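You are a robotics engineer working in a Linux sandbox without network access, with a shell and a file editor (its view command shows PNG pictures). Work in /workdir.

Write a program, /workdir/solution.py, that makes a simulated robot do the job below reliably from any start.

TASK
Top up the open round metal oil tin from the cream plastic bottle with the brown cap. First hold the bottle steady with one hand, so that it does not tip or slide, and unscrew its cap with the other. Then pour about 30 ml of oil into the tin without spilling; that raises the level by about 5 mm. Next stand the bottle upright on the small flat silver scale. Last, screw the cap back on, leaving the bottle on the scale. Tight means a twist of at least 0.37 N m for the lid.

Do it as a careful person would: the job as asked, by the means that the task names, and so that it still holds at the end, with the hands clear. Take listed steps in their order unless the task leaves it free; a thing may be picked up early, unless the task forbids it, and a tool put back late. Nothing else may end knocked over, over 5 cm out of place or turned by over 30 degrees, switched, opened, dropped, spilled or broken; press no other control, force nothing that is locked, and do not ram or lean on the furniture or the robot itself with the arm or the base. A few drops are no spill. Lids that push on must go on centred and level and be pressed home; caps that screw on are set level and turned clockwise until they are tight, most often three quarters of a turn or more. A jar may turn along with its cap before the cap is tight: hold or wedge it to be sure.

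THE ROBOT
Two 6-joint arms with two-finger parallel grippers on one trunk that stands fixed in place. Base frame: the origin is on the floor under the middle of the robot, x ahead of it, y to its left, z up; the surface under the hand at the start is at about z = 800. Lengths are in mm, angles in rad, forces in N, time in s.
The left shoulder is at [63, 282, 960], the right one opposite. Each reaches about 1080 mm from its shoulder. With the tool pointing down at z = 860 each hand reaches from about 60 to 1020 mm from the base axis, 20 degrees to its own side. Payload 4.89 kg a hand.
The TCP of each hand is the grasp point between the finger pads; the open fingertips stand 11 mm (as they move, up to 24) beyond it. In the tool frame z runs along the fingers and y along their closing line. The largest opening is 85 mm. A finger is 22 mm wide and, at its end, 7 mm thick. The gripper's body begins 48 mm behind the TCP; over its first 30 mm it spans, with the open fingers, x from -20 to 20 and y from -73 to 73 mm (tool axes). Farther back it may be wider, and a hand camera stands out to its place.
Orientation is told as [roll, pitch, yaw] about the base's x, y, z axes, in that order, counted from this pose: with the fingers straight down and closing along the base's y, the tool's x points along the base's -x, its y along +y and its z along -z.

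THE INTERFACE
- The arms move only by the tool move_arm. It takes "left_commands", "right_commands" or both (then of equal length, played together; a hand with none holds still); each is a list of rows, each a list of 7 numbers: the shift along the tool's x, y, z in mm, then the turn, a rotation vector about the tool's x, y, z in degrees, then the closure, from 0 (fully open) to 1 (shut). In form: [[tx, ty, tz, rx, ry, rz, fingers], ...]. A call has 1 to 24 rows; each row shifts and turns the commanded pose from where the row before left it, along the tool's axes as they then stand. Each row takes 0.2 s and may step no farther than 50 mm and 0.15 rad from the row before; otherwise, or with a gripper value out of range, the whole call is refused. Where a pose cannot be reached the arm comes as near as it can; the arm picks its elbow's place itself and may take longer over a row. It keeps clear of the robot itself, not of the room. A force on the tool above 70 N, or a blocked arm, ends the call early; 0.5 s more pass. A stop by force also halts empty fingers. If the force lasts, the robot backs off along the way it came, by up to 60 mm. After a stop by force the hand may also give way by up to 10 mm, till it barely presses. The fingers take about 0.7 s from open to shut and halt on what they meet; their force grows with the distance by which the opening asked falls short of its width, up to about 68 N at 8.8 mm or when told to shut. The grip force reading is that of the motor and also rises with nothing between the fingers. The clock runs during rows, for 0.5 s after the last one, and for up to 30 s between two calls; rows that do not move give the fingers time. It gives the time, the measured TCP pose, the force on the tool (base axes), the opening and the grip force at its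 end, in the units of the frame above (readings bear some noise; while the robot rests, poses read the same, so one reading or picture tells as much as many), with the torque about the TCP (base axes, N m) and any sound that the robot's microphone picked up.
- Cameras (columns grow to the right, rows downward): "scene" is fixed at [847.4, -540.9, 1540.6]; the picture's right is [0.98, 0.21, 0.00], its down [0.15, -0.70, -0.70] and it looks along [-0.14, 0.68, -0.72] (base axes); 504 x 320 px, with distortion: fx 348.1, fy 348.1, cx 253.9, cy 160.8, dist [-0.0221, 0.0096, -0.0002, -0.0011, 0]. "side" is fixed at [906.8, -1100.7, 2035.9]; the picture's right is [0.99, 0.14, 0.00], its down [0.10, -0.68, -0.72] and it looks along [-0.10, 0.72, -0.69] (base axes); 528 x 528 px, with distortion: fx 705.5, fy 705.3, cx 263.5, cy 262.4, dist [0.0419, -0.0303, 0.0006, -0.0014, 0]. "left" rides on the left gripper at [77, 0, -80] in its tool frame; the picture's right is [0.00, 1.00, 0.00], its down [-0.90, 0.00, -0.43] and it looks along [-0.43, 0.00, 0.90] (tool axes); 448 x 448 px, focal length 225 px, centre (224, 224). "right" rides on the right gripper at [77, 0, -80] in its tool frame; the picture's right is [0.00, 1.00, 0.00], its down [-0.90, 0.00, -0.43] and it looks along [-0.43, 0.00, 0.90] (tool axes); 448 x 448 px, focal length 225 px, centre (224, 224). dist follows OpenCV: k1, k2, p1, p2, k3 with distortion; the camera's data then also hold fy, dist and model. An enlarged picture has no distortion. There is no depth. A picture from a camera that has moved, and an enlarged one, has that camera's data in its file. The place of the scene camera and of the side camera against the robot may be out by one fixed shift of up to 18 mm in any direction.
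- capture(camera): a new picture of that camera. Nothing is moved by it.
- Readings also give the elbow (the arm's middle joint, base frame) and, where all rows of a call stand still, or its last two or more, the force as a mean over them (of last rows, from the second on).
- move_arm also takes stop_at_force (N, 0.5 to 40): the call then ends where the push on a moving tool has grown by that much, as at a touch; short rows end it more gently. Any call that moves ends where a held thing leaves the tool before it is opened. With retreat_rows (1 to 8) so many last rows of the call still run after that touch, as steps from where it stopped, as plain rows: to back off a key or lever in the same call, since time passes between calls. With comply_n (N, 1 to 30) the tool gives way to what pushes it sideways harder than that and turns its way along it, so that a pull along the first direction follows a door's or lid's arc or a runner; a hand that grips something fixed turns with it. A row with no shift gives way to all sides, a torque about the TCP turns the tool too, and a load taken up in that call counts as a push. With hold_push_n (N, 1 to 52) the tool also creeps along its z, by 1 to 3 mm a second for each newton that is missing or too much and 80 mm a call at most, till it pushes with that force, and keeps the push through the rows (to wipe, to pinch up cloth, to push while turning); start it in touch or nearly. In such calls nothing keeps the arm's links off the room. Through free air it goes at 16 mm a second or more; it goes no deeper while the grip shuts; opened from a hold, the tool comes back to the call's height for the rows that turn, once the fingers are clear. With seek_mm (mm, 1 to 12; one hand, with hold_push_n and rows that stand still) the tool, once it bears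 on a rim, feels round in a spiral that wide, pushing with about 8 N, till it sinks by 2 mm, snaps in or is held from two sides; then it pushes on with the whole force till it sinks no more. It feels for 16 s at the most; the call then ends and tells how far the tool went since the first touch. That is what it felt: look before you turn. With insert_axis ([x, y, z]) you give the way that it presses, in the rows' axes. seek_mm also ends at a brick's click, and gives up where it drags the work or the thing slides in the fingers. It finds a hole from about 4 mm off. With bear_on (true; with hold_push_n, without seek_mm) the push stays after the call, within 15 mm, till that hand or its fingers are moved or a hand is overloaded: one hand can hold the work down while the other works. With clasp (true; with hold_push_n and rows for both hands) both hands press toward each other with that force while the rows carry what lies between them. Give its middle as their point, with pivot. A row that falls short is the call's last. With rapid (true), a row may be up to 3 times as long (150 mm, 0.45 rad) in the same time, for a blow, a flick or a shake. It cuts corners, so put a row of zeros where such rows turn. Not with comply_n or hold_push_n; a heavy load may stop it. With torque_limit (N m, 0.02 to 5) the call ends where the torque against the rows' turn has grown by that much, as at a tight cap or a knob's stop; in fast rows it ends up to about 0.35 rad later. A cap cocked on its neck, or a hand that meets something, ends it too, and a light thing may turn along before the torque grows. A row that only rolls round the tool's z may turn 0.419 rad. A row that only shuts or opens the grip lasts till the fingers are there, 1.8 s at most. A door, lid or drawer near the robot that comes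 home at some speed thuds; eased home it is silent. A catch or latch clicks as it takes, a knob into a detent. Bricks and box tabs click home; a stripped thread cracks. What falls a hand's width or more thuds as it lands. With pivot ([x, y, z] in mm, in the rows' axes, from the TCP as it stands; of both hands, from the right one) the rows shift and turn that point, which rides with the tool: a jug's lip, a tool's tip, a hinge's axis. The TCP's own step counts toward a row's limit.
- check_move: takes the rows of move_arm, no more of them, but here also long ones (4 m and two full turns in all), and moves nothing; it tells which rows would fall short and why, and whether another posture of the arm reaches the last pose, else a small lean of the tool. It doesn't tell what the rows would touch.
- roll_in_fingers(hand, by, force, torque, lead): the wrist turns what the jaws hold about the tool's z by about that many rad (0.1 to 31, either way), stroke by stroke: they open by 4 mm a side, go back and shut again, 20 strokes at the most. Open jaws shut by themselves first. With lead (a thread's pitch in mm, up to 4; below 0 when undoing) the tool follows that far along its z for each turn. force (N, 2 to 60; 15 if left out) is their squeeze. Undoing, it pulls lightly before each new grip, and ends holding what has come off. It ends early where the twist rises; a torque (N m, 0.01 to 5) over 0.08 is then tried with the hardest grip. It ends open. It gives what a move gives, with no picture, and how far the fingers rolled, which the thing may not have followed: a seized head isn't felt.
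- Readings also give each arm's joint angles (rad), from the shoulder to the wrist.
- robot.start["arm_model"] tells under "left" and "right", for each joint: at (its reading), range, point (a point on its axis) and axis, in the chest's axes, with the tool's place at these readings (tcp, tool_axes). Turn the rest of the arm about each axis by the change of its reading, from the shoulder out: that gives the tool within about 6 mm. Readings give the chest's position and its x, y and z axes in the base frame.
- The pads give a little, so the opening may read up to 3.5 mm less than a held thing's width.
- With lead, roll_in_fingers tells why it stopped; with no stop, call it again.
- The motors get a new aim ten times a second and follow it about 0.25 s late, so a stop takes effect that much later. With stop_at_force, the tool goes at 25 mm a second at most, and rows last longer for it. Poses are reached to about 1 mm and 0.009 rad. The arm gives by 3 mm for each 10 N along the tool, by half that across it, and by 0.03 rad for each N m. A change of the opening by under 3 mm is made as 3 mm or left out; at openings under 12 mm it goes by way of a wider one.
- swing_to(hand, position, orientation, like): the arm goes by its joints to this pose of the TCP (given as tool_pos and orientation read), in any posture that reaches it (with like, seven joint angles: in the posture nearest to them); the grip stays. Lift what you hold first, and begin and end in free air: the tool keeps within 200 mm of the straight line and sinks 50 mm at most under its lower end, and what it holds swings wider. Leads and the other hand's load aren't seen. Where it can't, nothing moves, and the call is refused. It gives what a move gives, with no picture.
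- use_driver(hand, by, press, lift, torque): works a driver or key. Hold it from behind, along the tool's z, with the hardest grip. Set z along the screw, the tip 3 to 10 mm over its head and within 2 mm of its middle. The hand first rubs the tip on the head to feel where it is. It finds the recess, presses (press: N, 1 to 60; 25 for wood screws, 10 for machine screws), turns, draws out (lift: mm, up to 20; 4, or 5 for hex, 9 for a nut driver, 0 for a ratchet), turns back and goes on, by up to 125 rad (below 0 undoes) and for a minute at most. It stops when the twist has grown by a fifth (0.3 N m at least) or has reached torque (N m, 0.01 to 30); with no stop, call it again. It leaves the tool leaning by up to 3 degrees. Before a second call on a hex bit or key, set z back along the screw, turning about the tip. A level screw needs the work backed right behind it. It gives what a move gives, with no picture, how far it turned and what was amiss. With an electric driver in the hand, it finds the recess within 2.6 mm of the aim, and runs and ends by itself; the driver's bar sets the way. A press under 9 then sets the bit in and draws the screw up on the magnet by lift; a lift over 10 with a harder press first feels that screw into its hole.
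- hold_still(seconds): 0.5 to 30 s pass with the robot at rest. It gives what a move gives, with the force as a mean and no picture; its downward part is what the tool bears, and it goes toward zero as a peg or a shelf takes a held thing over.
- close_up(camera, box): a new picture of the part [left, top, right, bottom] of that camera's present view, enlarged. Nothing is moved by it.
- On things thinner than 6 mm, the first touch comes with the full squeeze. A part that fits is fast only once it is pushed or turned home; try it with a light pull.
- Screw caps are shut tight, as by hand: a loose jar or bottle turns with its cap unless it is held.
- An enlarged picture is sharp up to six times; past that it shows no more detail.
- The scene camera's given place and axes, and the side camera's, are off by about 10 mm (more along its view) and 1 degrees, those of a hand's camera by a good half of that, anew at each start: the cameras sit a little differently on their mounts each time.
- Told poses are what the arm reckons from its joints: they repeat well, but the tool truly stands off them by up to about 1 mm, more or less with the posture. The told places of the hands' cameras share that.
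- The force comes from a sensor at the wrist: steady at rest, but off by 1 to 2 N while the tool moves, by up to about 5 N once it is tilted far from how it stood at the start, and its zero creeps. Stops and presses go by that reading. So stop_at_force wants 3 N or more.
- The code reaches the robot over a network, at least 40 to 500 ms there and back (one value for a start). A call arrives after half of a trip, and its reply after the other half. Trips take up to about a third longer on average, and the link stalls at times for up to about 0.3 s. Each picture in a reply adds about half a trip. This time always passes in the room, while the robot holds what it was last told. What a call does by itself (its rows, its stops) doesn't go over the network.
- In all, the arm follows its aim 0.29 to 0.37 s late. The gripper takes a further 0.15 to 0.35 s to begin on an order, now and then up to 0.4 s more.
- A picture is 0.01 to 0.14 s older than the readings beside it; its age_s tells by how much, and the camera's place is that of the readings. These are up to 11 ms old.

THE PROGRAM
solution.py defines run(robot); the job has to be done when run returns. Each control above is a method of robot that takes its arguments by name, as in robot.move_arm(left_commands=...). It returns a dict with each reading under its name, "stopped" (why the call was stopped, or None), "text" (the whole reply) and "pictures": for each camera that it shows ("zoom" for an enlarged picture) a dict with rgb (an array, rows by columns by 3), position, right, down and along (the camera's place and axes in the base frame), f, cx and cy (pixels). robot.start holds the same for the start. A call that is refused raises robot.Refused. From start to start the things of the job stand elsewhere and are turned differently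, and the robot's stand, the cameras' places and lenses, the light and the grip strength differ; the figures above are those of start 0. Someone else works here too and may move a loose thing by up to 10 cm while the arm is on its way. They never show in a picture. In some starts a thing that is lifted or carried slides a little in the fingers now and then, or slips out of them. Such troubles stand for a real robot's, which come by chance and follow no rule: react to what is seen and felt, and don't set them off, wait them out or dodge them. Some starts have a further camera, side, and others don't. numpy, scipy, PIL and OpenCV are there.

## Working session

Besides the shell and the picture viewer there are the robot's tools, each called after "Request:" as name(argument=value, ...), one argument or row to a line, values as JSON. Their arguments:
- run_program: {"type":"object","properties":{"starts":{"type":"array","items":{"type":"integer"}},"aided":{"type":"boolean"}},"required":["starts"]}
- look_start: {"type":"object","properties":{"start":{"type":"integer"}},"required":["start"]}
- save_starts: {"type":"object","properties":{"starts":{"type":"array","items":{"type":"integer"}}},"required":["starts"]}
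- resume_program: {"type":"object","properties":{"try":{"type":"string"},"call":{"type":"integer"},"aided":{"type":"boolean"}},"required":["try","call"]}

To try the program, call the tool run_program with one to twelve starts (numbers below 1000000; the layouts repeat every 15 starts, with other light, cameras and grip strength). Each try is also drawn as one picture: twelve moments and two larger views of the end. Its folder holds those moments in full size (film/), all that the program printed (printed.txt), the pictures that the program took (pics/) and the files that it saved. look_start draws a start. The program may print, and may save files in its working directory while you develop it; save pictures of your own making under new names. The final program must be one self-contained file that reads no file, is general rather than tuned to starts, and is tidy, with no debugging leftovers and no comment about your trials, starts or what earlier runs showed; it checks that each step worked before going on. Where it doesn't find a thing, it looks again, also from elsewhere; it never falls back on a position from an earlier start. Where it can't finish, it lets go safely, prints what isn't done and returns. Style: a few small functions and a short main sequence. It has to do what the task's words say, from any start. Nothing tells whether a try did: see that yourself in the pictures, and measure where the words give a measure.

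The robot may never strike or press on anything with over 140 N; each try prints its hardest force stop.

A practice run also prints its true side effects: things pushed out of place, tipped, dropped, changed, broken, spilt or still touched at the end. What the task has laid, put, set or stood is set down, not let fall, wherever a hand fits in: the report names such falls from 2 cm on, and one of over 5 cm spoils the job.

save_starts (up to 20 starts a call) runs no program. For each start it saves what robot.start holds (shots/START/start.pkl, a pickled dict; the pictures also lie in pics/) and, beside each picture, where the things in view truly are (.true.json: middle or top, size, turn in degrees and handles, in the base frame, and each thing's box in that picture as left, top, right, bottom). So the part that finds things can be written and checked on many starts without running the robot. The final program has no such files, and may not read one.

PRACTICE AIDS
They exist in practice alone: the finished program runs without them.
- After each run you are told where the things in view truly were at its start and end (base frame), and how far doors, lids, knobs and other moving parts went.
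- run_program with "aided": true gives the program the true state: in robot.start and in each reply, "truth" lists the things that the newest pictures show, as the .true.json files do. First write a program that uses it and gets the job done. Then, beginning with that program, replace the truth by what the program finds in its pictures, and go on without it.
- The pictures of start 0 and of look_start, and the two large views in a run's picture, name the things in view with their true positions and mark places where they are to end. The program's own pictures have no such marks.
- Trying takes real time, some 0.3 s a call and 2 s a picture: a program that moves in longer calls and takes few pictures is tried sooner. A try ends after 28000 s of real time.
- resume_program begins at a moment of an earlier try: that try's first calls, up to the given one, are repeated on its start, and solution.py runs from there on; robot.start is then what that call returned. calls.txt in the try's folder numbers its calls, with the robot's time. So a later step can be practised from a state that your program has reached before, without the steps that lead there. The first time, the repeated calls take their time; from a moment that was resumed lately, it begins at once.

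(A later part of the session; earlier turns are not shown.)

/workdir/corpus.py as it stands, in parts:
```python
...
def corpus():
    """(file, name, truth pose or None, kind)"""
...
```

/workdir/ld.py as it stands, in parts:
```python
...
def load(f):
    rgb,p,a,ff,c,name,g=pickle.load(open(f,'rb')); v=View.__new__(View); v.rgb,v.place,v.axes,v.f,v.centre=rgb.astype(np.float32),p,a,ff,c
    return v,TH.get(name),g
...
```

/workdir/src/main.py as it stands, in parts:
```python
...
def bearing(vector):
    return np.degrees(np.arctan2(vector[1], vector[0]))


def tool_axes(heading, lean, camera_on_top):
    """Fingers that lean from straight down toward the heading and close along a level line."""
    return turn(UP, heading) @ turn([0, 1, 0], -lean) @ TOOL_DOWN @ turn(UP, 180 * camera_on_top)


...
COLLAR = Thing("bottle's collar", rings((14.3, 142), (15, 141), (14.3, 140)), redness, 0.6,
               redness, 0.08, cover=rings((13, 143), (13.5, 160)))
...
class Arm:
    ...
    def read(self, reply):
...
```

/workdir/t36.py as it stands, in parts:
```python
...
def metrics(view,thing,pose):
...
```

```bash
cd /workdir && sed -n 340,680p src/main.py
```

```text
    def shift(self, by, **options):
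        return self.move((self.place + by, self.axes), **options)

    def lower(self, depth):
        """Goes down gently till the hand or its load touches something."""
        if not self.shift(-depth * UP, step=2, stop_at_force=3):
            raise Trouble(f"the {self.hand} hand met nothing under it")

    def rest(self, rows=3):
        self.move(*[(self.place, self.axes)] * rows)

    def open_to(self, width):
        self.closure = 1 - width / 85
        self.rest(1)

    def holds(self, width):
        self.rest(1)
        return self.closure == 1 and -3 < self.width - width < 6

    def grip(self, width, name):
        self.open_to(0)
        if abs(self.width - width) > 3:
            raise Trouble(f"the {name} is not between the fingers")

    def reaches(self, pose):
        reply = self.robot.check_move(**{f"{self.hand}_commands": self.rows([pose], 200, 30)})
        return not any("fall short" in key for key in reply)

    def look(self):
        self.picture = self.robot.capture(camera=self.hand)["pictures"][self.hand]
        return View(self.picture, self.mount, self.white)

    def close_up(self, points):
        """An enlarged view of the points, or None if they are out of sight."""
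        pixels = (self.look() if self.picture is None else View(self.picture, self.mount)).project(points)
        middle, half = pixels.mean(0), max(38, 0.75 * np.ptp(pixels, axis=0).max())
        size = self.picture["rgb"].shape[1::-1]
        if np.any(middle < 0) or np.any(middle > size):
            return None
        box = np.r_[np.maximum(middle - half, 0), np.minimum(middle + half, size)].astype(int).tolist()
        return View(self.robot.close_up(camera=self.hand, box=box)["pictures"]["zoom"], self.mount, self.white)


LOOKOUTS = {"left": [((620, 310, 1080), -48, 58), ((560, 150, 1080), 5, 62), ((560, 230, 1090), -22, 45),
                     ((680, 70, 1090), -10, 55)],
            "right": [((640, -280, 1100), 50, 35), ((560, -30, 1130), -5, 35), ((560, -220, 1150), 25, 28),
                      ((540, -220, 1100), 0, 0)]}
CAMERA_ON_TOP_POSTURE = [-0.4, 0.3, 0.0, 1.6, -0.8, -0.6, -1.0]


def lookout(arm, number):
    place, heading, lean = LOOKOUTS[arm.hand][number]
    return np.array(place, float), tool_axes(heading, lean, arm.hand == "left")


def measure(arm, thing, guess):
    """The thing's pose from a close-up round the guess, or None if it isn't there."""
    view = arm.close_up(placed(thing.body, guess))
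    if view is None:
        return None
    pose, share = fit_outline(view, thing, guess)
    show(arm, view, thing, guess, pose, share)  # DEV
    return pose if share > 0.5 and np.all(np.abs(pose[:3] - guess[:3] - 5 * UP) < [35, 35, 19]) else None


def locate(arms, thing, guesses):
    """The thing's pose from the first camera that shows it near one of the guesses, or None."""
    poses = (measure(arm, thing, guess) for guess in guesses for arm in arms)
    return next((pose for pose in poses if pose is not None), None)


def around(place):
    """The place and others in two rings about it."""
    return [place + radius * toward(heading) for radius, step in ((0, 360), (22, 60), (44, 30)) for heading in range(0, 360, step)]


def search(arms, thing, views=()):
    """The thing's pose from the views at hand, or else from new ones taken from one lookout after another."""
    views = list(views) or [arm.look() for arm in arms]
    for number in range(5):
        pose = locate(arms, thing, spot(views, thing))
        if pose is not None:
            return pose
        if number < 4:
            for arm in arms:
                arm.move(arm.raised(TABLE + 280), lookout(arm, number))
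            views = views[-2:] + [arm.look() for arm in arms]
    raise Trouble(f"the {thing.name} was not found")


class Job:
    """The two arms and how things stand."""

    def __init__(self, robot):
        self.robot = robot
        self.left, self.right = Arm(robot, "left"), Arm(robot, "right")
        self.bottle = self.tin = self.scale = None
        self.bare = None  # a free place on the bench
        self.top = BOTTLE  # what the bottle is known by: its cap or, once open, its collar
        self.lifted = False
        self.slid = np.zeros(3)  # how far the bottle's neck has slid, in the left tool frame
        self.cap_in_hand = None  # the held cap's place in the right tool frame
        self.first_depth = None  # of the oil under the tin's rim


# ---------------------------------------------------------------- the bottle

def side_heading(foot):
    """The heading from which the left hand takes a bottle that stands there."""
    return bearing(foot - [60, 420, 0])


def bottle_hold(foot, back=0, rise=0):
    heading = side_heading(foot)
    return foot + (GRIP_HEIGHT + rise) * UP - back * toward(heading), tool_axes(heading, 80, True)


def held_foot(job):
    """The place of the upright bottle in the left hand."""
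    return job.left.place + job.left.axes @ job.slid - GRIP_HEIGHT * UP if job.lifted else job.bottle


def close_in(job):
    """Brings the open left hand round the bottle, looking on the way. Tells whether the bottle stayed in place."""
    for back, rise in ((130, 130), (85, 30), (45, 5), (0, 0)):
        job.left.move(bottle_hold(job.bottle, back, rise))
        seen = measure(job.left, job.top, job.bottle)
        if seen is None or np.linalg.norm(seen - job.bottle) > (8 if back < 50 else 25):
            return False
        job.bottle = seen
    job.left.move(bottle_hold(job.bottle))
    return True


def release_bottle(job):
    left = job.left
    left.open_to(85)
    job.lifted, job.slid = False, np.zeros(3)
    if left.place[2] < TABLE + 200:
        back = -toward(bearing(left.axes[:, 2]))
        left.move((left.place + 70 * back + 25 * UP, left.axes), (left.place + 110 * back + 130 * UP, left.axes))


def follow_slide(job):
    """Sees how the lifted bottle sits in the fingers. If it has slid too far, takes a new hold of it."""
    left = job.left
    rolled = left.axes @ tool_axes(bearing(left.axes[:, 2]), 80, True).T
    collar = COLLAR._replace(body=COLLAR.body @ rolled.T, cover=COLLAR.cover @ rolled.T)
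    foot = left.place - GRIP_HEIGHT * rolled[:, 2]
    seen = locate((left,), collar, [foot + left.axes @ job.slid - down * rolled[:, 2] for down in (0, 12, 24, 36)])
    if seen is not None:
        job.slid = (seen - foot) @ left.axes
    note("SLID", round(bottle_roll(left)), job.slid, seen is not None)  # DEV
    if seen is None or np.linalg.norm(job.slid) > 22:
        right_bottle(job)
        clear_right(job, job.bottle)
        set_down(job, job.bottle)
        raise Trouble("the bottle slid in the fingers")


def carry_bottle(job, place, heading=None):
    """Lifts the bottle and carries it to stand over the place."""
    left = job.left
    job.lifted = True
    left.shift((TABLE + CARRY_HEIGHT - held_foot(job)[2]) * UP, step=12)
    if not left.holds(BOTTLE_WIDTH):
        raise Trouble("the bottle left the hand")
    if job.top is COLLAR:
        follow_slide(job)
    left.move(carry_pose(job, place, heading), step=CARRY_STEP)


def carry_pose(job, place, heading=None):
    axes = tool_axes(side_heading(place) if heading is None else heading, 80, True)
    return np.r_[place[:2], TABLE + CARRY_HEIGHT + GRIP_HEIGHT] - axes @ job.slid, axes


def set_down(job, foot):
    """Lowers the bottle till it stands, lets it settle and takes a new hold of it."""
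    left = job.left
    left.move(carry_pose(job, foot), step=CARRY_STEP)
    left.lower(left.place[2] - GRIP_HEIGHT - foot[2] + 15)
    left.open_to(66)
    job.bottle, job.lifted, job.slid = foot, False, np.zeros(3)
    seen = locate((left,), job.top, around(foot)[:7])
    if seen is None or abs(seen[2] - foot[2]) > 12:
        raise Trouble("the bottle does not stand where it was set")
    job.bottle = seen
    left.move(bottle_hold(seen))
    left.grip(BOTTLE_WIDTH, "bottle")


# ---------------------------------------------------------------- the cap

def cap_hold(foot, heading, rise=0):
    axes = tool_axes(heading, 25, False)
    return foot + (CAP_MIDDLE + rise) * UP - 11 * axes[:, 2], axes


def stroke_headings(right, foot):
    """The headings between which the right hand can turn the cap, clear of the left hand; None if out of reach."""
    first = side_heading(foot) + 45
    for stroke in (60, 45, 30):
        if right.reaches(cap_hold(foot, first + stroke + 3, 45)):
            return first, first + stroke
    return None


def cap_is_on(job):
    view = job.left.close_up(placed(BOTTLE.body, held_foot(job)))
    return np.nanmean(redness(view.colours(held_foot(job) + rings((6, CAP_MIDDLE + 3))[None]))) > 0.5


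def grip_cap(right, cap, heading):
    """Takes a new hold of the cap. Gives the twist that the hand read while it was still free."""
    right.open_to(48)
    right.move(cap_hold(cap, heading), step=15)
    free = right.torque[2]
    right.grip(CAP_WIDTH, "cap")
    return free


def twist(arm, foot, angle, degrees=7.5, **limits):
    """Turns the hand about the bottle's axis, following the thread; tells whether a limit stopped it."""
    angles = np.linspace(0, angle, int(abs(angle) / degrees + 0.999) + 1)[1:]
    return arm.move(*[(foot + turn(UP, a) @ (arm.place - foot) + a / 360 * CAP_PITCH * UP, turn(UP, a) @ arm.axes)
                      for a in angles], **limits)


def comes_off(right):
    """Whether the cap follows a light pull."""
    right.rest()
    before = right.force[2]
    right.shift(4 * UP, step=2)
    right.rest()
    note("   pull", round(right.force[2] - before, 1))  # DEV
    if before - right.force[2] < 2.5 and right.force[2] > -4:
        return True
    right.shift(-4 * UP)
    return False


def loosen(right, cap, first, last):
    """Turns the cap counterclockwise, stroke by stroke, till it comes off in the hand."""
    for _ in range(16):
        grip_cap(right, cap, first)
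        twist(right, cap, last - first, degrees=5)
        cap = cap + (last - first) / 360 * CAP_PITCH * UP
        if comes_off(right):
            return
    raise Trouble("the cap did not come off")


def seat_cap(job, heading):
    """Sets the held cap on the neck, feeling round for it. Gives the cap's place."""
    right = job.right
    axes = cap_hold(job.bottle, heading)[1]
    right.move(*[(job.bottle + rise * UP - axes @ job.cap_in_hand, axes) for rise in (45, 26)], step=CARRY_STEP)
    neck = locate((right, job.left), COLLAR, [job.bottle])
    if neck is None:
        raise Trouble("the bottle's neck was not seen")
    home = neck - right.axes @ job.cap_in_hand
    for aside in (0, -6, 6):
        right.move((home + aside * toward(heading) + 26 * UP, right.axes))
        right.lower(35)
        note("TOUCH", right.place - home)  # DEV
        right.move(*[(right.place, right.axes)] * 2, hold_push_n=5, seek_mm=6, insert_axis=(-UP @ right.axes).tolist())
        note("SEAT", right.place - home)  # DEV
        if right.holds(CAP_WIDTH) and right.place[2] < home[2] + 10:
            job.cap_in_hand, job.top = None, BOTTLE
            return neck + CAP_RISE * UP
    raise Trouble("the cap did not go on the neck")


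def turn_home(right, cap, first, last):
    """Turns the cap clockwise, stroke by stroke, till it resists. Gives how far it turned and its place."""
    turned = 0
    while turned < 450:
        grip_cap(right, cap, last)
        resists = twist(right, cap, first - last, degrees=2.5, torque_limit=0.35)
        stroke = last - bearing(right.axes[:, 2])
        turned, cap = turned + stroke, cap - stroke / 360 * CAP_PITCH * UP
        if resists:
            break
    note("TURNED", round(turned))  # DEV
    return turned, cap


def tighten(right, cap, heading):
    """Turns the cap on in small steps and lets it go. Gives the twist that it bore, in N m."""
    free, twists = grip_cap(right, cap, heading), []
    for _ in range(12):
        twist(right, cap, -2)
        twists.append(right.torque[2])
        if np.mean(twists[-2:]) - free > 1.5 * TIGHT_NM:
            break
    right.open_to(48)
    note("TIGHT", np.array(twists) - right.torque[2], round(free - right.torque[2], 2))  # DEV
    return np.mean(twists[-2:]) - right.torque[2]


def clear_right(job, *places):
    """Takes the right hand to the right of the bottle, the tin and the places. It keeps a cap that it has taken off."""
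    right = job.right
    if job.cap_in_hand is None or not right.holds(CAP_WIDTH):
        job.cap_in_hand = None
        right.open_to(48)
    foot = held_foot(job)
    at_bottle = np.linalg.norm(right.place[:2] - foot[:2]) < 60
    x, y = min([foot, job.tin, *places], key=lambda place: place[1])[:2]
    right.move(right.raised((foot[2] if at_bottle else TABLE) + 195),
               (np.array([x - 60, y - 130, TABLE + 205]), tool_axes(50, 33, False)), step=CARRY_STEP)


# ---------------------------------------------------------------- a fallen cap

def study_cap(right, guess):
    """The pose of a loose cap near the guess (with a heading if it lies on its side) and whether its top is up."""
    view = right.close_up(placed(CAP.body, guess))
    if view is None:
        return None, False
    fits = [fit_outline(view, CAP, guess)]
    fits += [fit_outline(view, CAP_ON_SIDE, np.r_[guess, heading]) for heading in range(0, 180, 30)]
    cap, share = max(fits, key=lambda fit: fit[1])
    show(right, view, CAP if len(cap) == 3 else CAP_ON_SIDE, np.r_[guess, cap[3:]], cap, share)  # DEV
    if share < 0.5 or not -20 < cap[2] - TABLE < 55:
        return None, False
    rim, inside = brightness(view.colours(cap[:3] + rings((13.6, 16), (11.3, 16)).reshape(2, -1, 3))).mean(2)
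    note("   lies", np.array([fit[1] for fit in fits]), round(np.nanmedian(rim - inside), 2))  # DEV
    return cap, len(cap) == 3 and np.nanmedian(rim - inside) < 0.15


def bench_hold(place, heading, lean, rise):
    """The right hand's pose at a cap that lies there, with the fingertips so high over the surface."""
    axes = tool_axes(heading, lean, False)
    tips = 23.5 * abs(axes[2, 2]) + 11 * abs(axes[2, 0])
    return np.r_[place[:2] - 11 * axes[:2, 2], place[2] + tips + rise], axes


def find_cap(right):
```

```bash
cd /workdir && sed -n 680,1020p src/main.py
```

```text
def find_cap(right):
    """Looks for the cap from one lookout after another, and then from close by."""
    for number in range(4):
        right.move(right.raised(TABLE + 200), lookout(right, number))
        seen = (study_cap(right, guess)[0] for guess in spot([right.look()], CAP))
        cap = next((cap for cap in seen if cap is not None), None)
        if cap is not None:
            right.move(*[bench_hold(cap, bearing(cap[:2] - [60, -420]), 25, rise) for rise in (170, 70)])
            cap, top_up = study_cap(right, cap[:3])
        if cap is not None:
            return cap, top_up
    raise Trouble("the cap was not found")


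def pick_cap(right, cap, heading):
    """Tries to take the cap off its surface, from the heading where its lie allows; tells whether that worked."""
    heading, leans = (heading, [25]) if len(cap) == 3 else ((cap[3] + 125) % 180 - 125, [0, 25, -25])
    lean = next((lean for lean in leans if right.reaches(bench_hold(cap, heading, lean, 70))), None)
    if lean is None:
        return False
    right.open_to(42)
    right.move(bench_hold(cap, heading, lean, 70), bench_hold(cap, heading, lean, 45))
    right.lower(55)
    right.shift(4 * UP)
    note("PICK", heading, right.place - bench_hold(cap, heading, lean, 0)[0])  # DEV
    if right.place[2] < bench_hold(cap, heading, lean, 11)[0][2]:
        right.open_to(0)
    if right.holds(CAP_WIDTH):
        return True
    right.open_to(42)
    return False


def lay_cap(right, place, heading, lean):
    """Sets the held cap down on the place and takes the hand up."""
    right.move(right.raised(TABLE + 95), bench_hold(place, heading / 2, 0, 70), bench_hold(place, heading, 0, 70),
               bench_hold(place, heading, lean, 25), step=CARRY_STEP)
    right.lower(35)
    right.open_to(42)
    right.move(right.raised(place[2] + 80), bench_hold(place, heading, 0, 150))


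def fetch_cap(job):
    """Picks up a cap that has fallen. One that lies wrong is turned at a bare place, a quarter at a time."""
    right = job.right
    carry_bottle(job, FAR_PLACE)
    for heading in (30, 90, 0, 60, -45, 45, 75, 15):
        cap, top_up = find_cap(right)
        if not pick_cap(right, cap, heading):
            continue
        if top_up:
            job.cap_in_hand = (cap + (8 - CAP_MIDDLE) * UP - right.place) @ right.axes * [1, 0, 1]
            return
        lay_cap(right, job.bare, FLIP_HEADING, -60)
    raise Trouble("the cap could not be picked up")


# ---------------------------------------------------------------- the oil

def pour_pose(job, roll):
    """The left hand's pose for a roll of the bottle, its mouth low over the tin from 40 degrees on."""
    upright = tool_axes(POUR_HEADING, 80, True)
    axes = upright @ turn(UP, roll)
    along = axes @ upright.T @ UP
    lowest = np.interp(roll, [25, 50], [CARRY_HEIGHT, 28])
    mouth = job.tin + max(97, lowest + MOUTH_HEIGHT * along[2] + BOTTLE_WIDTH / 2 * np.hypot(*along[:2])) * UP
    mouth += np.interp(roll, [0, 40], [BESIDE_TIN, 12]) * toward(POUR_HEADING + 90)
    return mouth - (MOUTH_HEIGHT - GRIP_HEIGHT) * along - axes @ job.slid, axes


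def tin_lookout(right, tin):
    """A pose within reach from which the right camera sees the oil on the tin's far wall."""
    for heading, distance in ((52, 235), (42, 260), (36, 300)):
        axes = tool_axes(heading, 33, False)
        pose = tin + distance * (0.915 * UP - toward(heading)) - axes @ CAMERA_IN_TOOL, axes
        if right.reaches(pose):
            return pose
    raise Trouble("the tin is out of reach")


def come_to_tin(job):
    """Brings the upright bottle beside the tin and the right camera before it."""
    for _ in range(4):
        carry_bottle(job, job.tin + BESIDE_TIN * toward(POUR_HEADING + 90), POUR_HEADING)
        job.right.move(tin_lookout(job.right, job.tin), step=CARRY_STEP)
        aimed, seen = job.tin, measure(job.right, TIN, job.tin)
        job.tin = search((job.right,), TIN) if seen is None else seen
        if seen is not None and np.linalg.norm(seen - aimed) < 20:
            return
        clear_right(job)
    raise Trouble("the tin did not stay in place")


def oil_poured(job):
    """How many ml the tin has gained since this was first asked."""
    view = job.right.close_up(placed(TIN.body, job.tin))
    seen, share = fit_outline(view, TIN, job.tin)
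    if share < 0.4 or np.linalg.norm(seen - job.tin) > 8:
        show(job.right, view, TIN, job.tin, seen, share)  # DEV
        raise Trouble("the tin is no longer in its place")
    depth = oil_depth(view, job.tin)
    job.first_depth = job.first_depth or depth
    return (job.first_depth - depth) * np.pi * TIN_INSIDE ** 2 / 1000


def bottle_roll(left):
    return np.degrees(np.arctan2(-left.axes[2, 1], left.axes[2, 0]))


def tilt(job, roll):
    now = bottle_roll(job.left)
    job.left.move(*[pour_pose(job, on_way) for on_way in np.linspace(now, roll, int(abs(roll - now) / 7) + 2)[1:]])


def right_bottle(job):
    if job.lifted and bottle_roll(job.left) > 3:
        tilt(job, 0)


def start_stream(job):
    """Tilts the bottle, ever more slowly, till oil runs."""
    roll, before = max(bottle_roll(job.left), 40), oil_poured(job)
    while oil_poured(job) < before + 2:
        if roll > 120:
            raise Trouble("no oil comes out of the bottle")
        follow_slide(job)
        roll += np.interp(roll, [62, 84], [5, 1])
        tilt(job, roll)
    return roll


def trickle(job, roll):
    """Tilts the bottle only as far as keeps a thin stream running, and tilts it back at the dose."""
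    poured, rate = oil_poured(job), 2.0
    while poured < DOSE_ML:
        if roll > 120:
            raise Trouble("no more oil comes out of the bottle")
        roll += min(0.5, (DOSE_ML + 3 - poured) / 20) if rate < 1.2 else 0
        before, then = poured, job.left.time
        tilt(job, roll)
        poured = oil_poured(job)
        rate = (poured - before) / (job.left.time - then)
        note("POUR", round(roll, 1), round(poured, 1), round(rate, 1))  # DEV
    tilt(job, roll - 14)
    job.left.rest(10)


# ---------------------------------------------------------------- the steps

def find_things(job):
    left, right = job.left, job.right
    pictures = {arm: [job.robot.start["pictures"][arm.hand]] for arm in (left, right)}
    for number in range(4):
        for arm in (right, left):
            place, axes = lookout(arm, number)
            if arm is left and number == 0:
                left.swing(place, axes, CAMERA_ON_TOP_POSTURE)
            else:
                arm.move((place, axes))
            arm.look()
            pictures[arm].append(arm.picture)
    views = []
    for arm in (left, right):
        arm.mount, arm.white = calibrate(pictures[arm], arm.place, arm.axes)
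        note(arm.hand, "mount", arm.mount, arm.white)  # DEV
        views += [View(picture, arm.mount, arm.white) for picture in pictures[arm][1:]]
    job.bare = bare_place(views)
    job.bottle = search((left, right), BOTTLE, views)
    job.tin = search((left, right), TIN, views)
    job.scale = search((right, left), SCALE, views)


def hold_bottle(job):
    for _ in range(6):
        if job.left.holds(BOTTLE_WIDTH):
            return
        if job.left.closure or not close_in(job):
            last = np.r_[held_foot(job)[:2], TABLE + 9]
            release_bottle(job)
            seen = locate((job.left,), job.top, around(last)) if job.top is COLLAR else None
            job.bottle = search((job.left, job.right), job.top) if seen is None else seen
        else:
            job.left.open_to(0)
    raise Trouble("the bottle could not be gripped")


def unscrew_cap(job):
    left, right = job.left, job.right
    if job.cap_in_hand is not None or not cap_is_on(job):
        job.top = COLLAR
        return
    if stroke_headings(right, held_foot(job)) is None:
        carry_bottle(job, HANDY_PLACE)
    foot = held_foot(job)
    first, last = stroke_headings(right, foot)
    right.open_to(48)
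    right.move(cap_hold(foot, first, 45))
    cap = locate((right, left), BOTTLE, [foot])
    if cap is None:
        raise Trouble("the cap was not seen on the bottle")
    loosen(right, cap, first, last)
    job.top = COLLAR
    right.shift(18 * UP, step=6)
    neck = measure(right, COLLAR, foot)
    neck = cap if neck is None else neck
    job.cap_in_hand = (np.r_[neck[:2], right.place[2] + 11 * right.axes[2, 2] - CAP_MIDDLE] - right.place) @ right.axes * [1, 0, 1]
    note("INHAND", job.cap_in_hand + CAP_MIDDLE * UP @ right.axes)  # DEV
    clear_right(job)
    if cap_is_on(job):
        job.top = BOTTLE
        raise Trouble("the cap is still on the bottle")


def pour_oil(job):
    come_to_tin(job)
    while (poured := oil_poured(job)) < DOSE_ML - 4:
        trickle(job, start_stream(job))
    note("POURED", round(poured, 1), round(bottle_roll(job.left)) + 14)  # DEV
    right_bottle(job)


def stand_on_scale(job):
    left, right = job.left, job.right
    clear_right(job, job.scale)
    seen = measure(right, SCALE, job.scale)
    job.scale = search((right,), SCALE) if seen is None else seen
    if job.cap_in_hand is None:
        fetch_cap(job)
    pan = np.r_[job.scale[:2], TABLE + 18] + 18 * toward(job.scale[3])
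    clear_right(job, pan)
    spots = (pan - short * toward(side_heading(pan)) for short in (8, 18, 28, 38))
    foot = next((foot for foot in spots if left.reaches(bottle_hold(foot, -5, 50)) and stroke_headings(right, foot)), None)
    if foot is None:
        raise Trouble("the scale is out of reach")
    carry_bottle(job, foot)
    seen = measure(right, SCALE, job.scale)
    if seen is None or np.linalg.norm(seen[:2] - job.scale[:2]) > 15:
        carry_bottle(job, foot - 200 * toward(side_heading(foot)))
        raise Trouble("the scale is no longer in its place")
    set_down(job, foot)


def screw_cap_on(job):
    right = job.right
    unscrew_cap(job)
    if job.cap_in_hand is None:
        stand_on_scale(job)
    first, last = stroke_headings(right, job.bottle)
    turned, cap = turn_home(right, seat_cap(job, last), first, last)
    if not 180 < turned < 450:
        raise Trouble("the cap does not run true on its thread")
    if tighten(right, cap, last) < 1.1 * TIGHT_NM:
        raise Trouble("the cap did not get tight")


def let_go(job):
    clear_right(job)
    job.right.move(lookout(job.right, 0))
    release_bottle(job)
    seen = locate((job.left, job.right), BOTTLE, [job.bottle])
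    if seen is None or np.linalg.norm(seen - job.bottle) > 8:
        raise Trouble("the bottle is not where it was left")


def put_cap_down(job):
    if job.cap_in_hand is not None:
        job.left.move(lookout(job.left, 0))
        lay_cap(job.right, job.bare, 20, 25)


def put_bottle_back(job):
    right_bottle(job)
    if job.lifted and job.left.holds(BOTTLE_WIDTH):
        set_down(job, job.bottle)


def give_up(job):
    """Sets down what the hands hold and takes them clear."""
    for action in (put_bottle_back, clear_right, release_bottle, put_cap_down):
        try:
            action(job)
        except (Trouble, job.robot.Refused) as trouble:
            print(f"While letting go: {trouble}.")


def carry_out(job, step):
    """Does a step. After a trouble it rights the bottle, makes sure of its hold and tries again."""
    for attempt in range(5):
        try:
            if attempt:
                right_bottle(job)
                clear_right(job)
                hold_bottle(job)
            snapshot(job, step)  # DEV
            return step(job)
        except Trouble as trouble:
            note("AGAIN", trouble)  # DEV
            print(f"In {step.__name__}: {trouble}.")
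    raise Trouble(f"{step.__name__} did not work")


def run(robot):
    job = Job(robot)
    to_do = [hold_bottle, unscrew_cap, pour_oil, stand_on_scale, screw_cap_on, let_go]
    try:
        find_things(job)
        while to_do:
            carry_out(job, to_do[0])
            to_do.pop(0)
    except (Trouble, robot.Refused) as trouble:
        note("TROUBLE", trouble)  # DEV
        print(f"Stopped: {trouble}. Not done: {', '.join(step.__name__ for step in to_do)}.")
        give_up(job)
```

```bash
cd /workdir && ls && cat build.py && cat dev/debug.py && cat dev/x_moved.py && cat corpus.py ld.py t36.py t37.py
```

```text
build.py
corpus.py
dev
fm.py
kin.py
ld.py
mm.py
mont.py
my
pics
plot.py
resume.py
runs
shots
solution.py
src
start0
summ.py
survey.py
t1.py
t10.py
t11.py
t12.py
t13.py
t14.py
t15.py
t16.py
t17.py
t18.py
t19.py
t2.py
t20.py
t21.py
t22.py
t23.py
t24.py
t25.py
t26.py
t27.py
t28.py
t29.py
t3.py
t30.py
t31.py
t32.py
t33.py
t34.py
t35.py
t36.py
t37.py
t4.py
t5.py
t6.py
t7.py
t8.py
t9.py
import sys
s=open('src/main.py').read()
if len(sys.argv)>1 and sys.argv[1]=='final':
    s=''.join(l for l in s.splitlines(True) if not l.rstrip().endswith('# DEV'))
else:
    s+=open('dev/debug.py').read()
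    for extra in sys.argv[1:]: s+='\n'+open(extra).read()
open('solution.py','w').write(s); compile(s,'solution.py','exec')

np.set_printoptions(precision=2, suppress=True, linewidth=200)
_LOG = open("log.txt", "w")
_T = [0.0, 0]


def note(*a):
    print(f"{_T[0]:6.1f}", *a, file=_LOG, flush=True)


def trace(arm, reply):
    _T[0] = reply["time"]
    extra = {k: str(v)[:90] for k, v in reply.items() if not k.startswith(("left_", "right_", "chest", "stopped in")) and k not in ("time", "text", "stopped", "pictures", "truth", "arm_model") and "allow a turn" not in k}
    note("      .", arm.hand[0], arm.place, "F", arm.force, "T", arm.torque, "w", arm.width, "g", reply[arm.hand + "_finger_force"], (reply["stopped"] or "")[:70], extra or "")


def show(arm, view, thing, guess, pose, share):
    _T[1] += 1
    note("   fit", _T[1], arm.hand, thing.name, pose, "d", pose - guess, round(share, 2))
    im = np.clip(view.rgb, 0, 255).astype(np.uint8).copy()
    for p, c in ((guess, (255, 0, 255)), (pose, (0, 255, 0))):
        b, _ = outline(view.project(placed(thing.body, p)))
        for u in view.project(b @ placed(thing.body, p))[::1 if p is pose else 3]:
            cv2.circle(im, tuple(int(round(v)) for v in np.clip(u, -999, 999)), 1, c, -1)
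    cv2.putText(im, f"{_T[1]} {arm.hand[0]} {thing.name} {share:.2f}", (4, 16), 0, 0.55, (255, 0, 0), 2)
    cv2.imwrite(f"fit{_T[1]:03}.jpg", im[:, :, ::-1])
    import pickle
    pickle.dump((view.rgb.astype(np.float16), view.place, view.axes, view.f, view.centre, thing.name, guess), open(f"fit{_T[1]:03}.pkl", "wb"))


def snapshot(job, step):
    import pickle
    note("==", step.__name__)
    state = {k: v for k, v in vars(job).items() if k not in ("robot", "left", "right", "top")}
    state.update(top=job.top is COLLAR, arms=[(a.mount, a.white, a.closure) for a in (job.left, job.right)], time=_T[0], step=step.__name__)
    pickle.dump(state, open(f"state_{_T[0]:05.1f}_{step.__name__}.pkl", "wb"))
_measure, _find, _strokes = measure, find_things, stroke_headings
FAKE = {}
def measure(arm, thing, guess):
    if FAKE.get(thing.name, 0) > 0:
        FAKE[thing.name] -= 1; note("   faked", thing.name); arm.look(); return guess
    return _measure(arm, thing, guess)
def find_things(job):
    _find(job)
    rng = np.random.default_rng(int(abs(job.left.mount[0]) * 1e4))
    late = rng.random() < 0.7
    job.bottle = job.bottle - 100 * toward(side_heading(job.bottle) + rng.uniform(-80, 80))
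    for _ in range(99):
        t = job.tin + 100 * toward(rng.uniform(0, 360))
        if t[0] < 950: break
    job.tin = t
    for _ in range(99):
        s = job.scale + np.r_[100 * toward(rng.uniform(0, 360)), rng.uniform(-20, 20)]
        if s[0] < 935 and s[1] > -150: break
    job.scale = s
    FAKE.update({"bottle": int(rng.integers(0, 3)), "tin": int(late), "scale": int(late), "reach": int(rng.random() < 0.7)})
    note("FAKED", job.bottle, job.tin, job.scale, FAKE)
def stroke_headings(right, foot):
    if FAKE.get("reach"):
        FAKE["reach"] = 0; return None
    return _strokes(right, foot)
exec(open('ld.py').read())
import os
def corpus():
    """(file, name, truth pose or None, kind)"""
    out=[]
    for d in sorted(glob.glob('runs/030*')+glob.glob('runs/029*')+glob.glob('runs/026*')+glob.glob('runs/02[1258]*')):
        neg=None; lastfit=None
        for l in open(d+'/log.txt'):
            if ' NEG ' in l: neg=np.array(re.search(r'\[(.*?)\]',l)[1].split(),float)
            m=re.search(r' fit (\d+) (\w+) (.*?) \[(.*?)\] d .*\] ([\d.]+)',l)
            if m:
                pose=np.array(m[4].split(),float); f=f'{d}/fit{int(m[1]):03}.pkl'
                if os.path.exists(f): out.append((f,m[3],pose,float(m[5]),neg))
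                neg=None
    return out
import glob,pickle,time,sys
exec(open('src/main.py').read()); np.set_printoptions(precision=2,suppress=True,linewidth=200)
from mont import mont
def note(*a): pass
TH={t.name:t for t in globals().values() if isinstance(t,Thing)}
def load(f):
    rgb,p,a,ff,c,name,g=pickle.load(open(f,'rb')); v=View.__new__(View); v.rgb,v.place,v.axes,v.f,v.centre=rgb.astype(np.float32),p,a,ff,c
    return v,TH.get(name),g
def draw(v,th,p,k=2,gamma=0.6):
    im=cv2.resize((255*(np.clip(v.rgb,0,255)/255)**gamma).astype(np.uint8),None,fx=k,fy=k,interpolation=cv2.INTER_CUBIC); b,_=outline(v.project(placed(th.body,p)))
    for u in v.project(b@placed(th.body,p)): cv2.circle(im,tuple(int(x) for x in np.clip((u+.5)*k,-999,2999)),1,(0,255,0),-1)
    return im

import json,re
def pic(f,mount=np.zeros(6),white=1.0):
    j=json.load(open(f[:-3]+'json')); j={k:np.array(v) if isinstance(v,list) else v for k,v in j.items()}; j['rgb']=cv2.imread(f)[:,:,::-1]; return View(j,mount,white)
def calib(d):
    out={}
    for l in open(d+'/log.txt'):
        if ' mount [' in l: a,b=re.findall(r'\[(.*?)\]',l); out[l.split()[1]]=(np.array(a.split(),float),np.array(b.split(),float))
    return out
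def show(*a): pass
exec(open('corpus.py').read())
C=corpus(); import collections; print(collections.Counter((c[1],c[4] is not None) for c in C))
def metrics(view,thing,pose):
    image=thing.edges(view.rgb); scale=view.f/np.linalg.norm(placed(thing.body,pose).mean(0)-view.place); reach=max(2.0,scale*thing.sharpness)
    px=lambda p:view.project(placed(p,pose))
    blend,normals=outline(px(thing.body)); points=blend@thing.body
    if thing.cover is not None:
        cover=cv2.convexHull(px(thing.cover).astype(np.float32)); seen=[cv2.pointPolygonTest(cover,tuple(p),False)<0 for p in px(points)]; points,normals=points[seen],normals[seen]
    if len(points)<20: return [0]*6
    edges,strength=find_edges(image,px(points),normals,reach); near=np.abs(((px(points)-edges)*normals).sum(1))<reach/3
    face=thing.body[:90]; c=face.mean(0); disc=c+np.sqrt(np.linspace(.02,.95,24))[:,None,None]*(face-c)
    col=np.mean(np.nan_to_num(thing.colour(view.colours(placed(disc,pose)))))
    return [np.mean(near&(strength>t)) for t in (0.0225,0.05,0.08,0.12,0.2)]+[col]
R=[]
for f,name,pose,share,neg in C:
    if name not in TH or name=='cap': continue
    if name=="bottle's collar" and neg is None and (len(R)%3 or abs(pose[2]-810)>12): continue
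    v,th,g=load(f); R.append((f,name,pose,share,neg,g,metrics(v,th,pose)))
pickle.dump(R,open('my/met.pkl','wb')); print(len(R))
import pickle,numpy as np
np.set_printoptions(precision=2,suppress=True,linewidth=200)
R=pickle.load(open('my/met.pkl','rb'))
for name in ('bottle',"bottle's collar",'tin','scale'):
    pos,neg=[],[]
    for f,n,pose,share,true,g,m in R:
        if n!=name: continue
        if true is not None:
            e=np.linalg.norm(pose[:2]-true[:2])
            if e<8 and share>0.5: pos.append((f,m))
            elif e>20 and np.all(np.abs(pose[:3]-g[:3]-[0,0,5])<[35,35,19]): neg.append((f,m))
        elif '029_' not in f and '025' not in f and share>0.5 and abs(pose[2]-g[2])<14: pos.append((f,m))
    P=np.array([m for _,m in pos]); N=np.array([m for _,m in neg])
    print(name,len(P),len(N)); print(' pos min',np.sort(P,0)[:3],'p5',np.percentile(P,5,axis=0)); print(' neg max',np.sort(N,0)[::-1][:3])
    print('  low col',[(pos[k][0][5:],round(P[k,5],2)) for k in np.argsort(P[:,5])[:3]],'\n  low .08',[(pos[k][0][5:]) for k in np.argsort(P[:,2])[:3]],'\n  hi neg',[(neg[k][0][5:]) for k in np.argsort(-N[:,2])[:3]])
```

```bash
cd /workdir && cat summ.py fm.py resume.py dev/x_neg.py dev/x_drop.py; ls runs 2>/dev/null | tail -30; nproc
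```

```text
import sys,glob,re,numpy as np
for d in sorted(glob.glob(f'runs/{sys.argv[1]}*'),key=lambda s:int(s.split('start')[1])):
    L=open(d+'/log.txt').read().splitlines(); g=lambda k:[re.sub(r'\s+',' ',l.split(k,1)[1]).strip() for l in L if k in l and '   . ' not in l]
    vec=lambda s:np.array(re.search(r'\[(.*?)\]',s)[1].split(),float)
    fits=[(float(l.split()[-1]),l.split()[2]) for l in L if ' fit ' in l]
    G=[float(l.split(' g ')[1].split()[0]) for l in L if ' g ' in l and '. r' in l]
    S=[np.linalg.norm(vec(x)) for x in g('SLID')]
    print(d[9:],'t',L[-1].split()[0],'g',round(max(G)),'| ml',g('POURED'),'| slid',round(max(S+[0])),'| z',[round(vec(x)[2]) for x in g('TOUCH')+g('SEAT')],'| turn',g('TURNED'),'| T',[vec(x)[-2:].tolist() for x in g('TIGHT')],'| low',[f for f in fits if f[0]<0.6][:8],g('TROUBLE') or '',[a[:60] for a in g('AGAIN')] or '')
import sys,cv2,glob
from mont import mont
d=glob.glob(f'runs/{sys.argv[1]}*')[0]; fs=sorted(glob.glob(d+'/fit*.jpg'))
if len(sys.argv)>4: fs=[f'{d}/fit{int(k):03}.jpg' if k.isdigit() else glob.glob(f'{d}/{k}')[0] for k in sys.argv[4:]]
ims=[cv2.imread(f)[:,:,::-1] for f in fs]; ims=[cv2.resize(i,None,fx=448/max(i.shape),fy=448/max(i.shape)) for i in ims]
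mont(ims,int(sys.argv[2]),'my/a.png',float(sys.argv[3]))
import sys,glob,pickle,subprocess
run,step=sys.argv[1:3]; d=glob.glob(f'runs/{run}')[0]
f=sorted(glob.glob(f'{d}/state_*{step}*.pkl'))[0]; st=pickle.load(open(f,'rb'))
calls=[l.split() for l in open(d+'/calls.txt')]
n=[int(c[0]) for c in calls if c[0].isdigit() and abs(float(c[1])-st['time'])<0.06]
open('dev/x_resume.py','w').write(f"""
def find_things(job):
    import pickle
    st = pickle.loads({pickle.dumps(st)!r})
    for a, (m, w, c) in zip((job.left, job.right), st.pop("arms")): a.mount, a.white, a.closure = m, w, c
    st["top"] = COLLAR if st["top"] else BOTTLE
    vars(job).update(st)
_carry = carry_out
_ORDER = ["hold_bottle", "unscrew_cap", "pour_oil", "stand_on_scale", "screw_cap_on", "let_go"]
def carry_out(job, step):
    if step.__name__ not in _ORDER or _ORDER.index(step.__name__) >= _ORDER.index({st['step']!r}): _carry(job, step)
""")
subprocess.run(['python','build.py','dev/x_resume.py']+sys.argv[3:]); print(f,'call',n)
def negs(job, arms, thing, pose, n):
    rng = np.random.default_rng(int(_T[0] * 10))
    for k in range(n):
        g = pose.copy(); g[:3] += rng.uniform(15, 110) * toward(rng.uniform(0, 360))
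        if len(g) > 3: g[3] += rng.uniform(-20, 20)
        note("NEG", pose)
        measure(arms[k % len(arms)], thing, g)
def hold_bottle(job):
    job.left.move(bottle_hold(job.bottle, 130, 130)); job.bottle = measure(job.left, BOTTLE, job.bottle)
    negs(job, (job.left,), BOTTLE, job.bottle, 5)
    job.left.move(bottle_hold(job.bottle, 85, 30))
    negs(job, (job.left,), BOTTLE, job.bottle, 4)
    negs(job, (job.left,), COLLAR, job.bottle, 6)
    job.left.move(lookout(job.left, 0))
    job.right.move(lookout(job.right, 0), tin_lookout(job.right, job.tin + 60 * UP)); job.tin = measure(job.right, TIN, job.tin)
    negs(job, (job.right, job.right, job.left), TIN, job.tin, 15)
    job.right.move((job.scale[:3] + [-60, -130, 215], tool_axes(50, 33, False))); job.scale = measure(job.right, SCALE, job.scale)
    negs(job, (job.right,), SCALE, job.scale, 15)
def unscrew_cap(job): pass
def pour_oil(job): pass
def stand_on_scale(job): pass
def screw_cap_on(job): pass
def let_go(job): pass
_stand = stand_on_scale
_DROPPED = []
def stand_on_scale(job):
    if job.bare is None: job.bare = np.array([777.5,-287.5,800.])
    if not _DROPPED:
        _DROPPED.append(1); r = job.right
        r.shift(np.array([-30, -40, 0.]), step=15)
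        r.closure = 0.5
        r.shift(np.array([-40, -100, 0.]), step=25)
        r.rest(10)
        job.cap_in_hand = None
    _stand(job)
023_start42
024_start42
025_start42
026_start20
026_start24
026_start25
026_start26
026_start27
026_start28
026_start29
026_start35
026_start51
026_start52
026_start53
026_start54
027_start54
028_start101
028_start20
028_start35
028_start48
028_start49
029_start20
029_start24
029_start28
029_start49
030_start26
030_start29
030_start35
030_start49
030_start52
2
```

```bash
cd /workdir && cat > t38.py <<'EOF'
exec(open('corpus.py').read())
exec(open('t36.py').read().split('def metrics')[1].split('R=[]')[0].join(['def metrics','']))
C=corpus()
CAM=np.c_[[0,1,0],[-.9,0,-.43],[-.43,0,.9]]; CAM=CAM/np.linalg.norm(CAM,axis=0)
out=[]
for f,name,pose,share,neg in C:
    if name!="bottle's collar" or neg is not None or '029_' in f: continue
    v,th,g=load(f)
    d=f.rsplit('/',1)[0]; k=int(f[-7:-4])
    hand=[l for l in open(d+'/log.txt') if f' fit {k} ' in l][0].split()[3]
    if hand=='left':
        ax=v.axes@CAM.T; rolled=ax@tool_axes(bearing(ax[:,2]),80,True).T
        ang=np.degrees(np.arccos(np.clip(rolled[2,2],-1,1)))
        if ang>5: th=COLLAR._replace(body=COLLAR.body@rolled.T,cover=COLLAR.cover@rolled.T)
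    else: ang=0
    out.append((f,hand,ang,share,metrics(v,th,pose)))
pickle.dump(out,open('my/met2.pkl','wb'))
for hand in('left','right'):
    M=np.array([[o[3]]+o[4] for o in out if o[1]==hand and o[3]>0.5]); print(hand,len(M)); print(np.sort(M,0)[:6])
    o=[o for o in out if o[1]==hand and o[3]>0.5]; print([(x[0][5:],round(x[2])) for x in sorted(o,key=lambda x:x[4][3])[:6]])
EOF
python t38.py; ls runs/026_start20 runs/026_start20/pics | head -80; head -30 runs/026_start20/calls.txt
```

```text
left 356
[[0.73 0.05 0.05 0.05 0.05 0.05 0.11]
 [0.75 0.05 0.05 0.05 0.05 0.05 0.11]
 [0.77 0.07 0.07 0.05 0.05 0.05 0.11]
 [0.77 0.07 0.07 0.05 0.05 0.05 0.11]
 [0.77 0.07 0.07 0.05 0.05 0.05 0.12]
 [0.8  0.07 0.07 0.07 0.07 0.05 0.12]]
[('022_start49/fit025.pkl', 83), ('022_start49/fit026.pkl', 84), ('022_start49/fit027.pkl', 85), ('025_start42/fit002.pkl', 1), ('022_start49/fit013.pkl', 45), ('022_start42/fit032.pkl', 1)]
right 55
[[0.93 0.93 0.93 0.93 0.93 0.93 0.17]
 [0.95 0.95 0.95 0.95 0.95 0.95 0.17]
 [0.95 0.95 0.95 0.95 0.95 0.95 0.17]
 [0.95 0.95 0.95 0.95 0.95 0.95 0.17]
 [0.96 0.96 0.96 0.96 0.96 0.96 0.17]
 [0.98 0.98 0.98 0.98 0.98 0.98 0.17]]
[('021_start42/fit009.pkl', 0), ('021_start49/fit009.pkl', 0), ('025_start42/fit014.pkl', 0), ('026_start29/fit009.pkl', 0), ('026_start20/fit010.pkl', 0), ('021_start246815/fit009.pkl', 0)]
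runs/026_start20:
calls.txt
film
film.png
fit001.jpg
fit001.pkl
fit002.jpg
fit002.pkl
fit003.jpg
fit003.pkl
fit004.jpg
fit004.pkl
fit005.jpg
fit005.pkl
fit006.jpg
fit006.pkl
fit007.jpg
fit007.pkl
fit008.jpg
fit008.pkl
fit009.jpg
fit009.pkl
fit010.jpg
fit010.pkl
fit011.jpg
fit011.pkl
fit012.jpg
fit012.pkl
fit013.jpg
fit013.pkl
fit014.jpg
fit014.pkl
fit015.jpg
fit015.pkl
fit016.jpg
fit016.pkl
fit017.jpg
fit017.pkl
fit018.jpg
fit018.pkl
fit019.jpg
fit019.pkl
fit020.jpg
fit020.pkl
fit021.jpg
fit021.pkl
fit022.jpg
fit022.pkl
fit023.jpg
fit023.pkl
fit024.jpg
fit024.pkl
fit025.jpg
fit025.pkl
fit026.jpg
fit026.pkl
fit027.jpg
fit027.pkl
fit028.jpg
fit028.pkl
fit029.jpg
fit029.pkl
fit030.jpg
fit030.pkl
fit031.jpg
fit031.pkl
fit032.jpg
fit032.pkl
fit033.jpg
fit033.pkl
fit034.jpg
fit034.pkl
fit035.jpg
fit035.pkl
fit036.jpg
fit036.pkl
log.txt
pics
printed.txt
solution.py
1 2.5 s move_arm
2 2.7 s capture
3 6.4 s swing_to
4 6.5 s capture
5 9.0 s move_arm
6 9.2 s capture
7 11.6 s move_arm
8 11.8 s capture
9 13.6 s move_arm
10 13.8 s capture
11 15.7 s move_arm
12 15.8 s capture
13 16.5 s close_up
14 16.9 s close_up
15 17.1 s close_up
16 17.6 s close_up
17 18.7 s move_arm
18 20.5 s move_arm
19 20.7 s capture
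20 20.9 s close_up
21 22.6 s move_arm
22 22.7 s capture
23 23.0 s close_up
24 24.3 s move_arm
25 24.4 s capture
26 24.7 s close_up
27 26.0 s move_arm
28 26.2 s capture
29 26.4 s close_up
30 27.5 s move_arm
```

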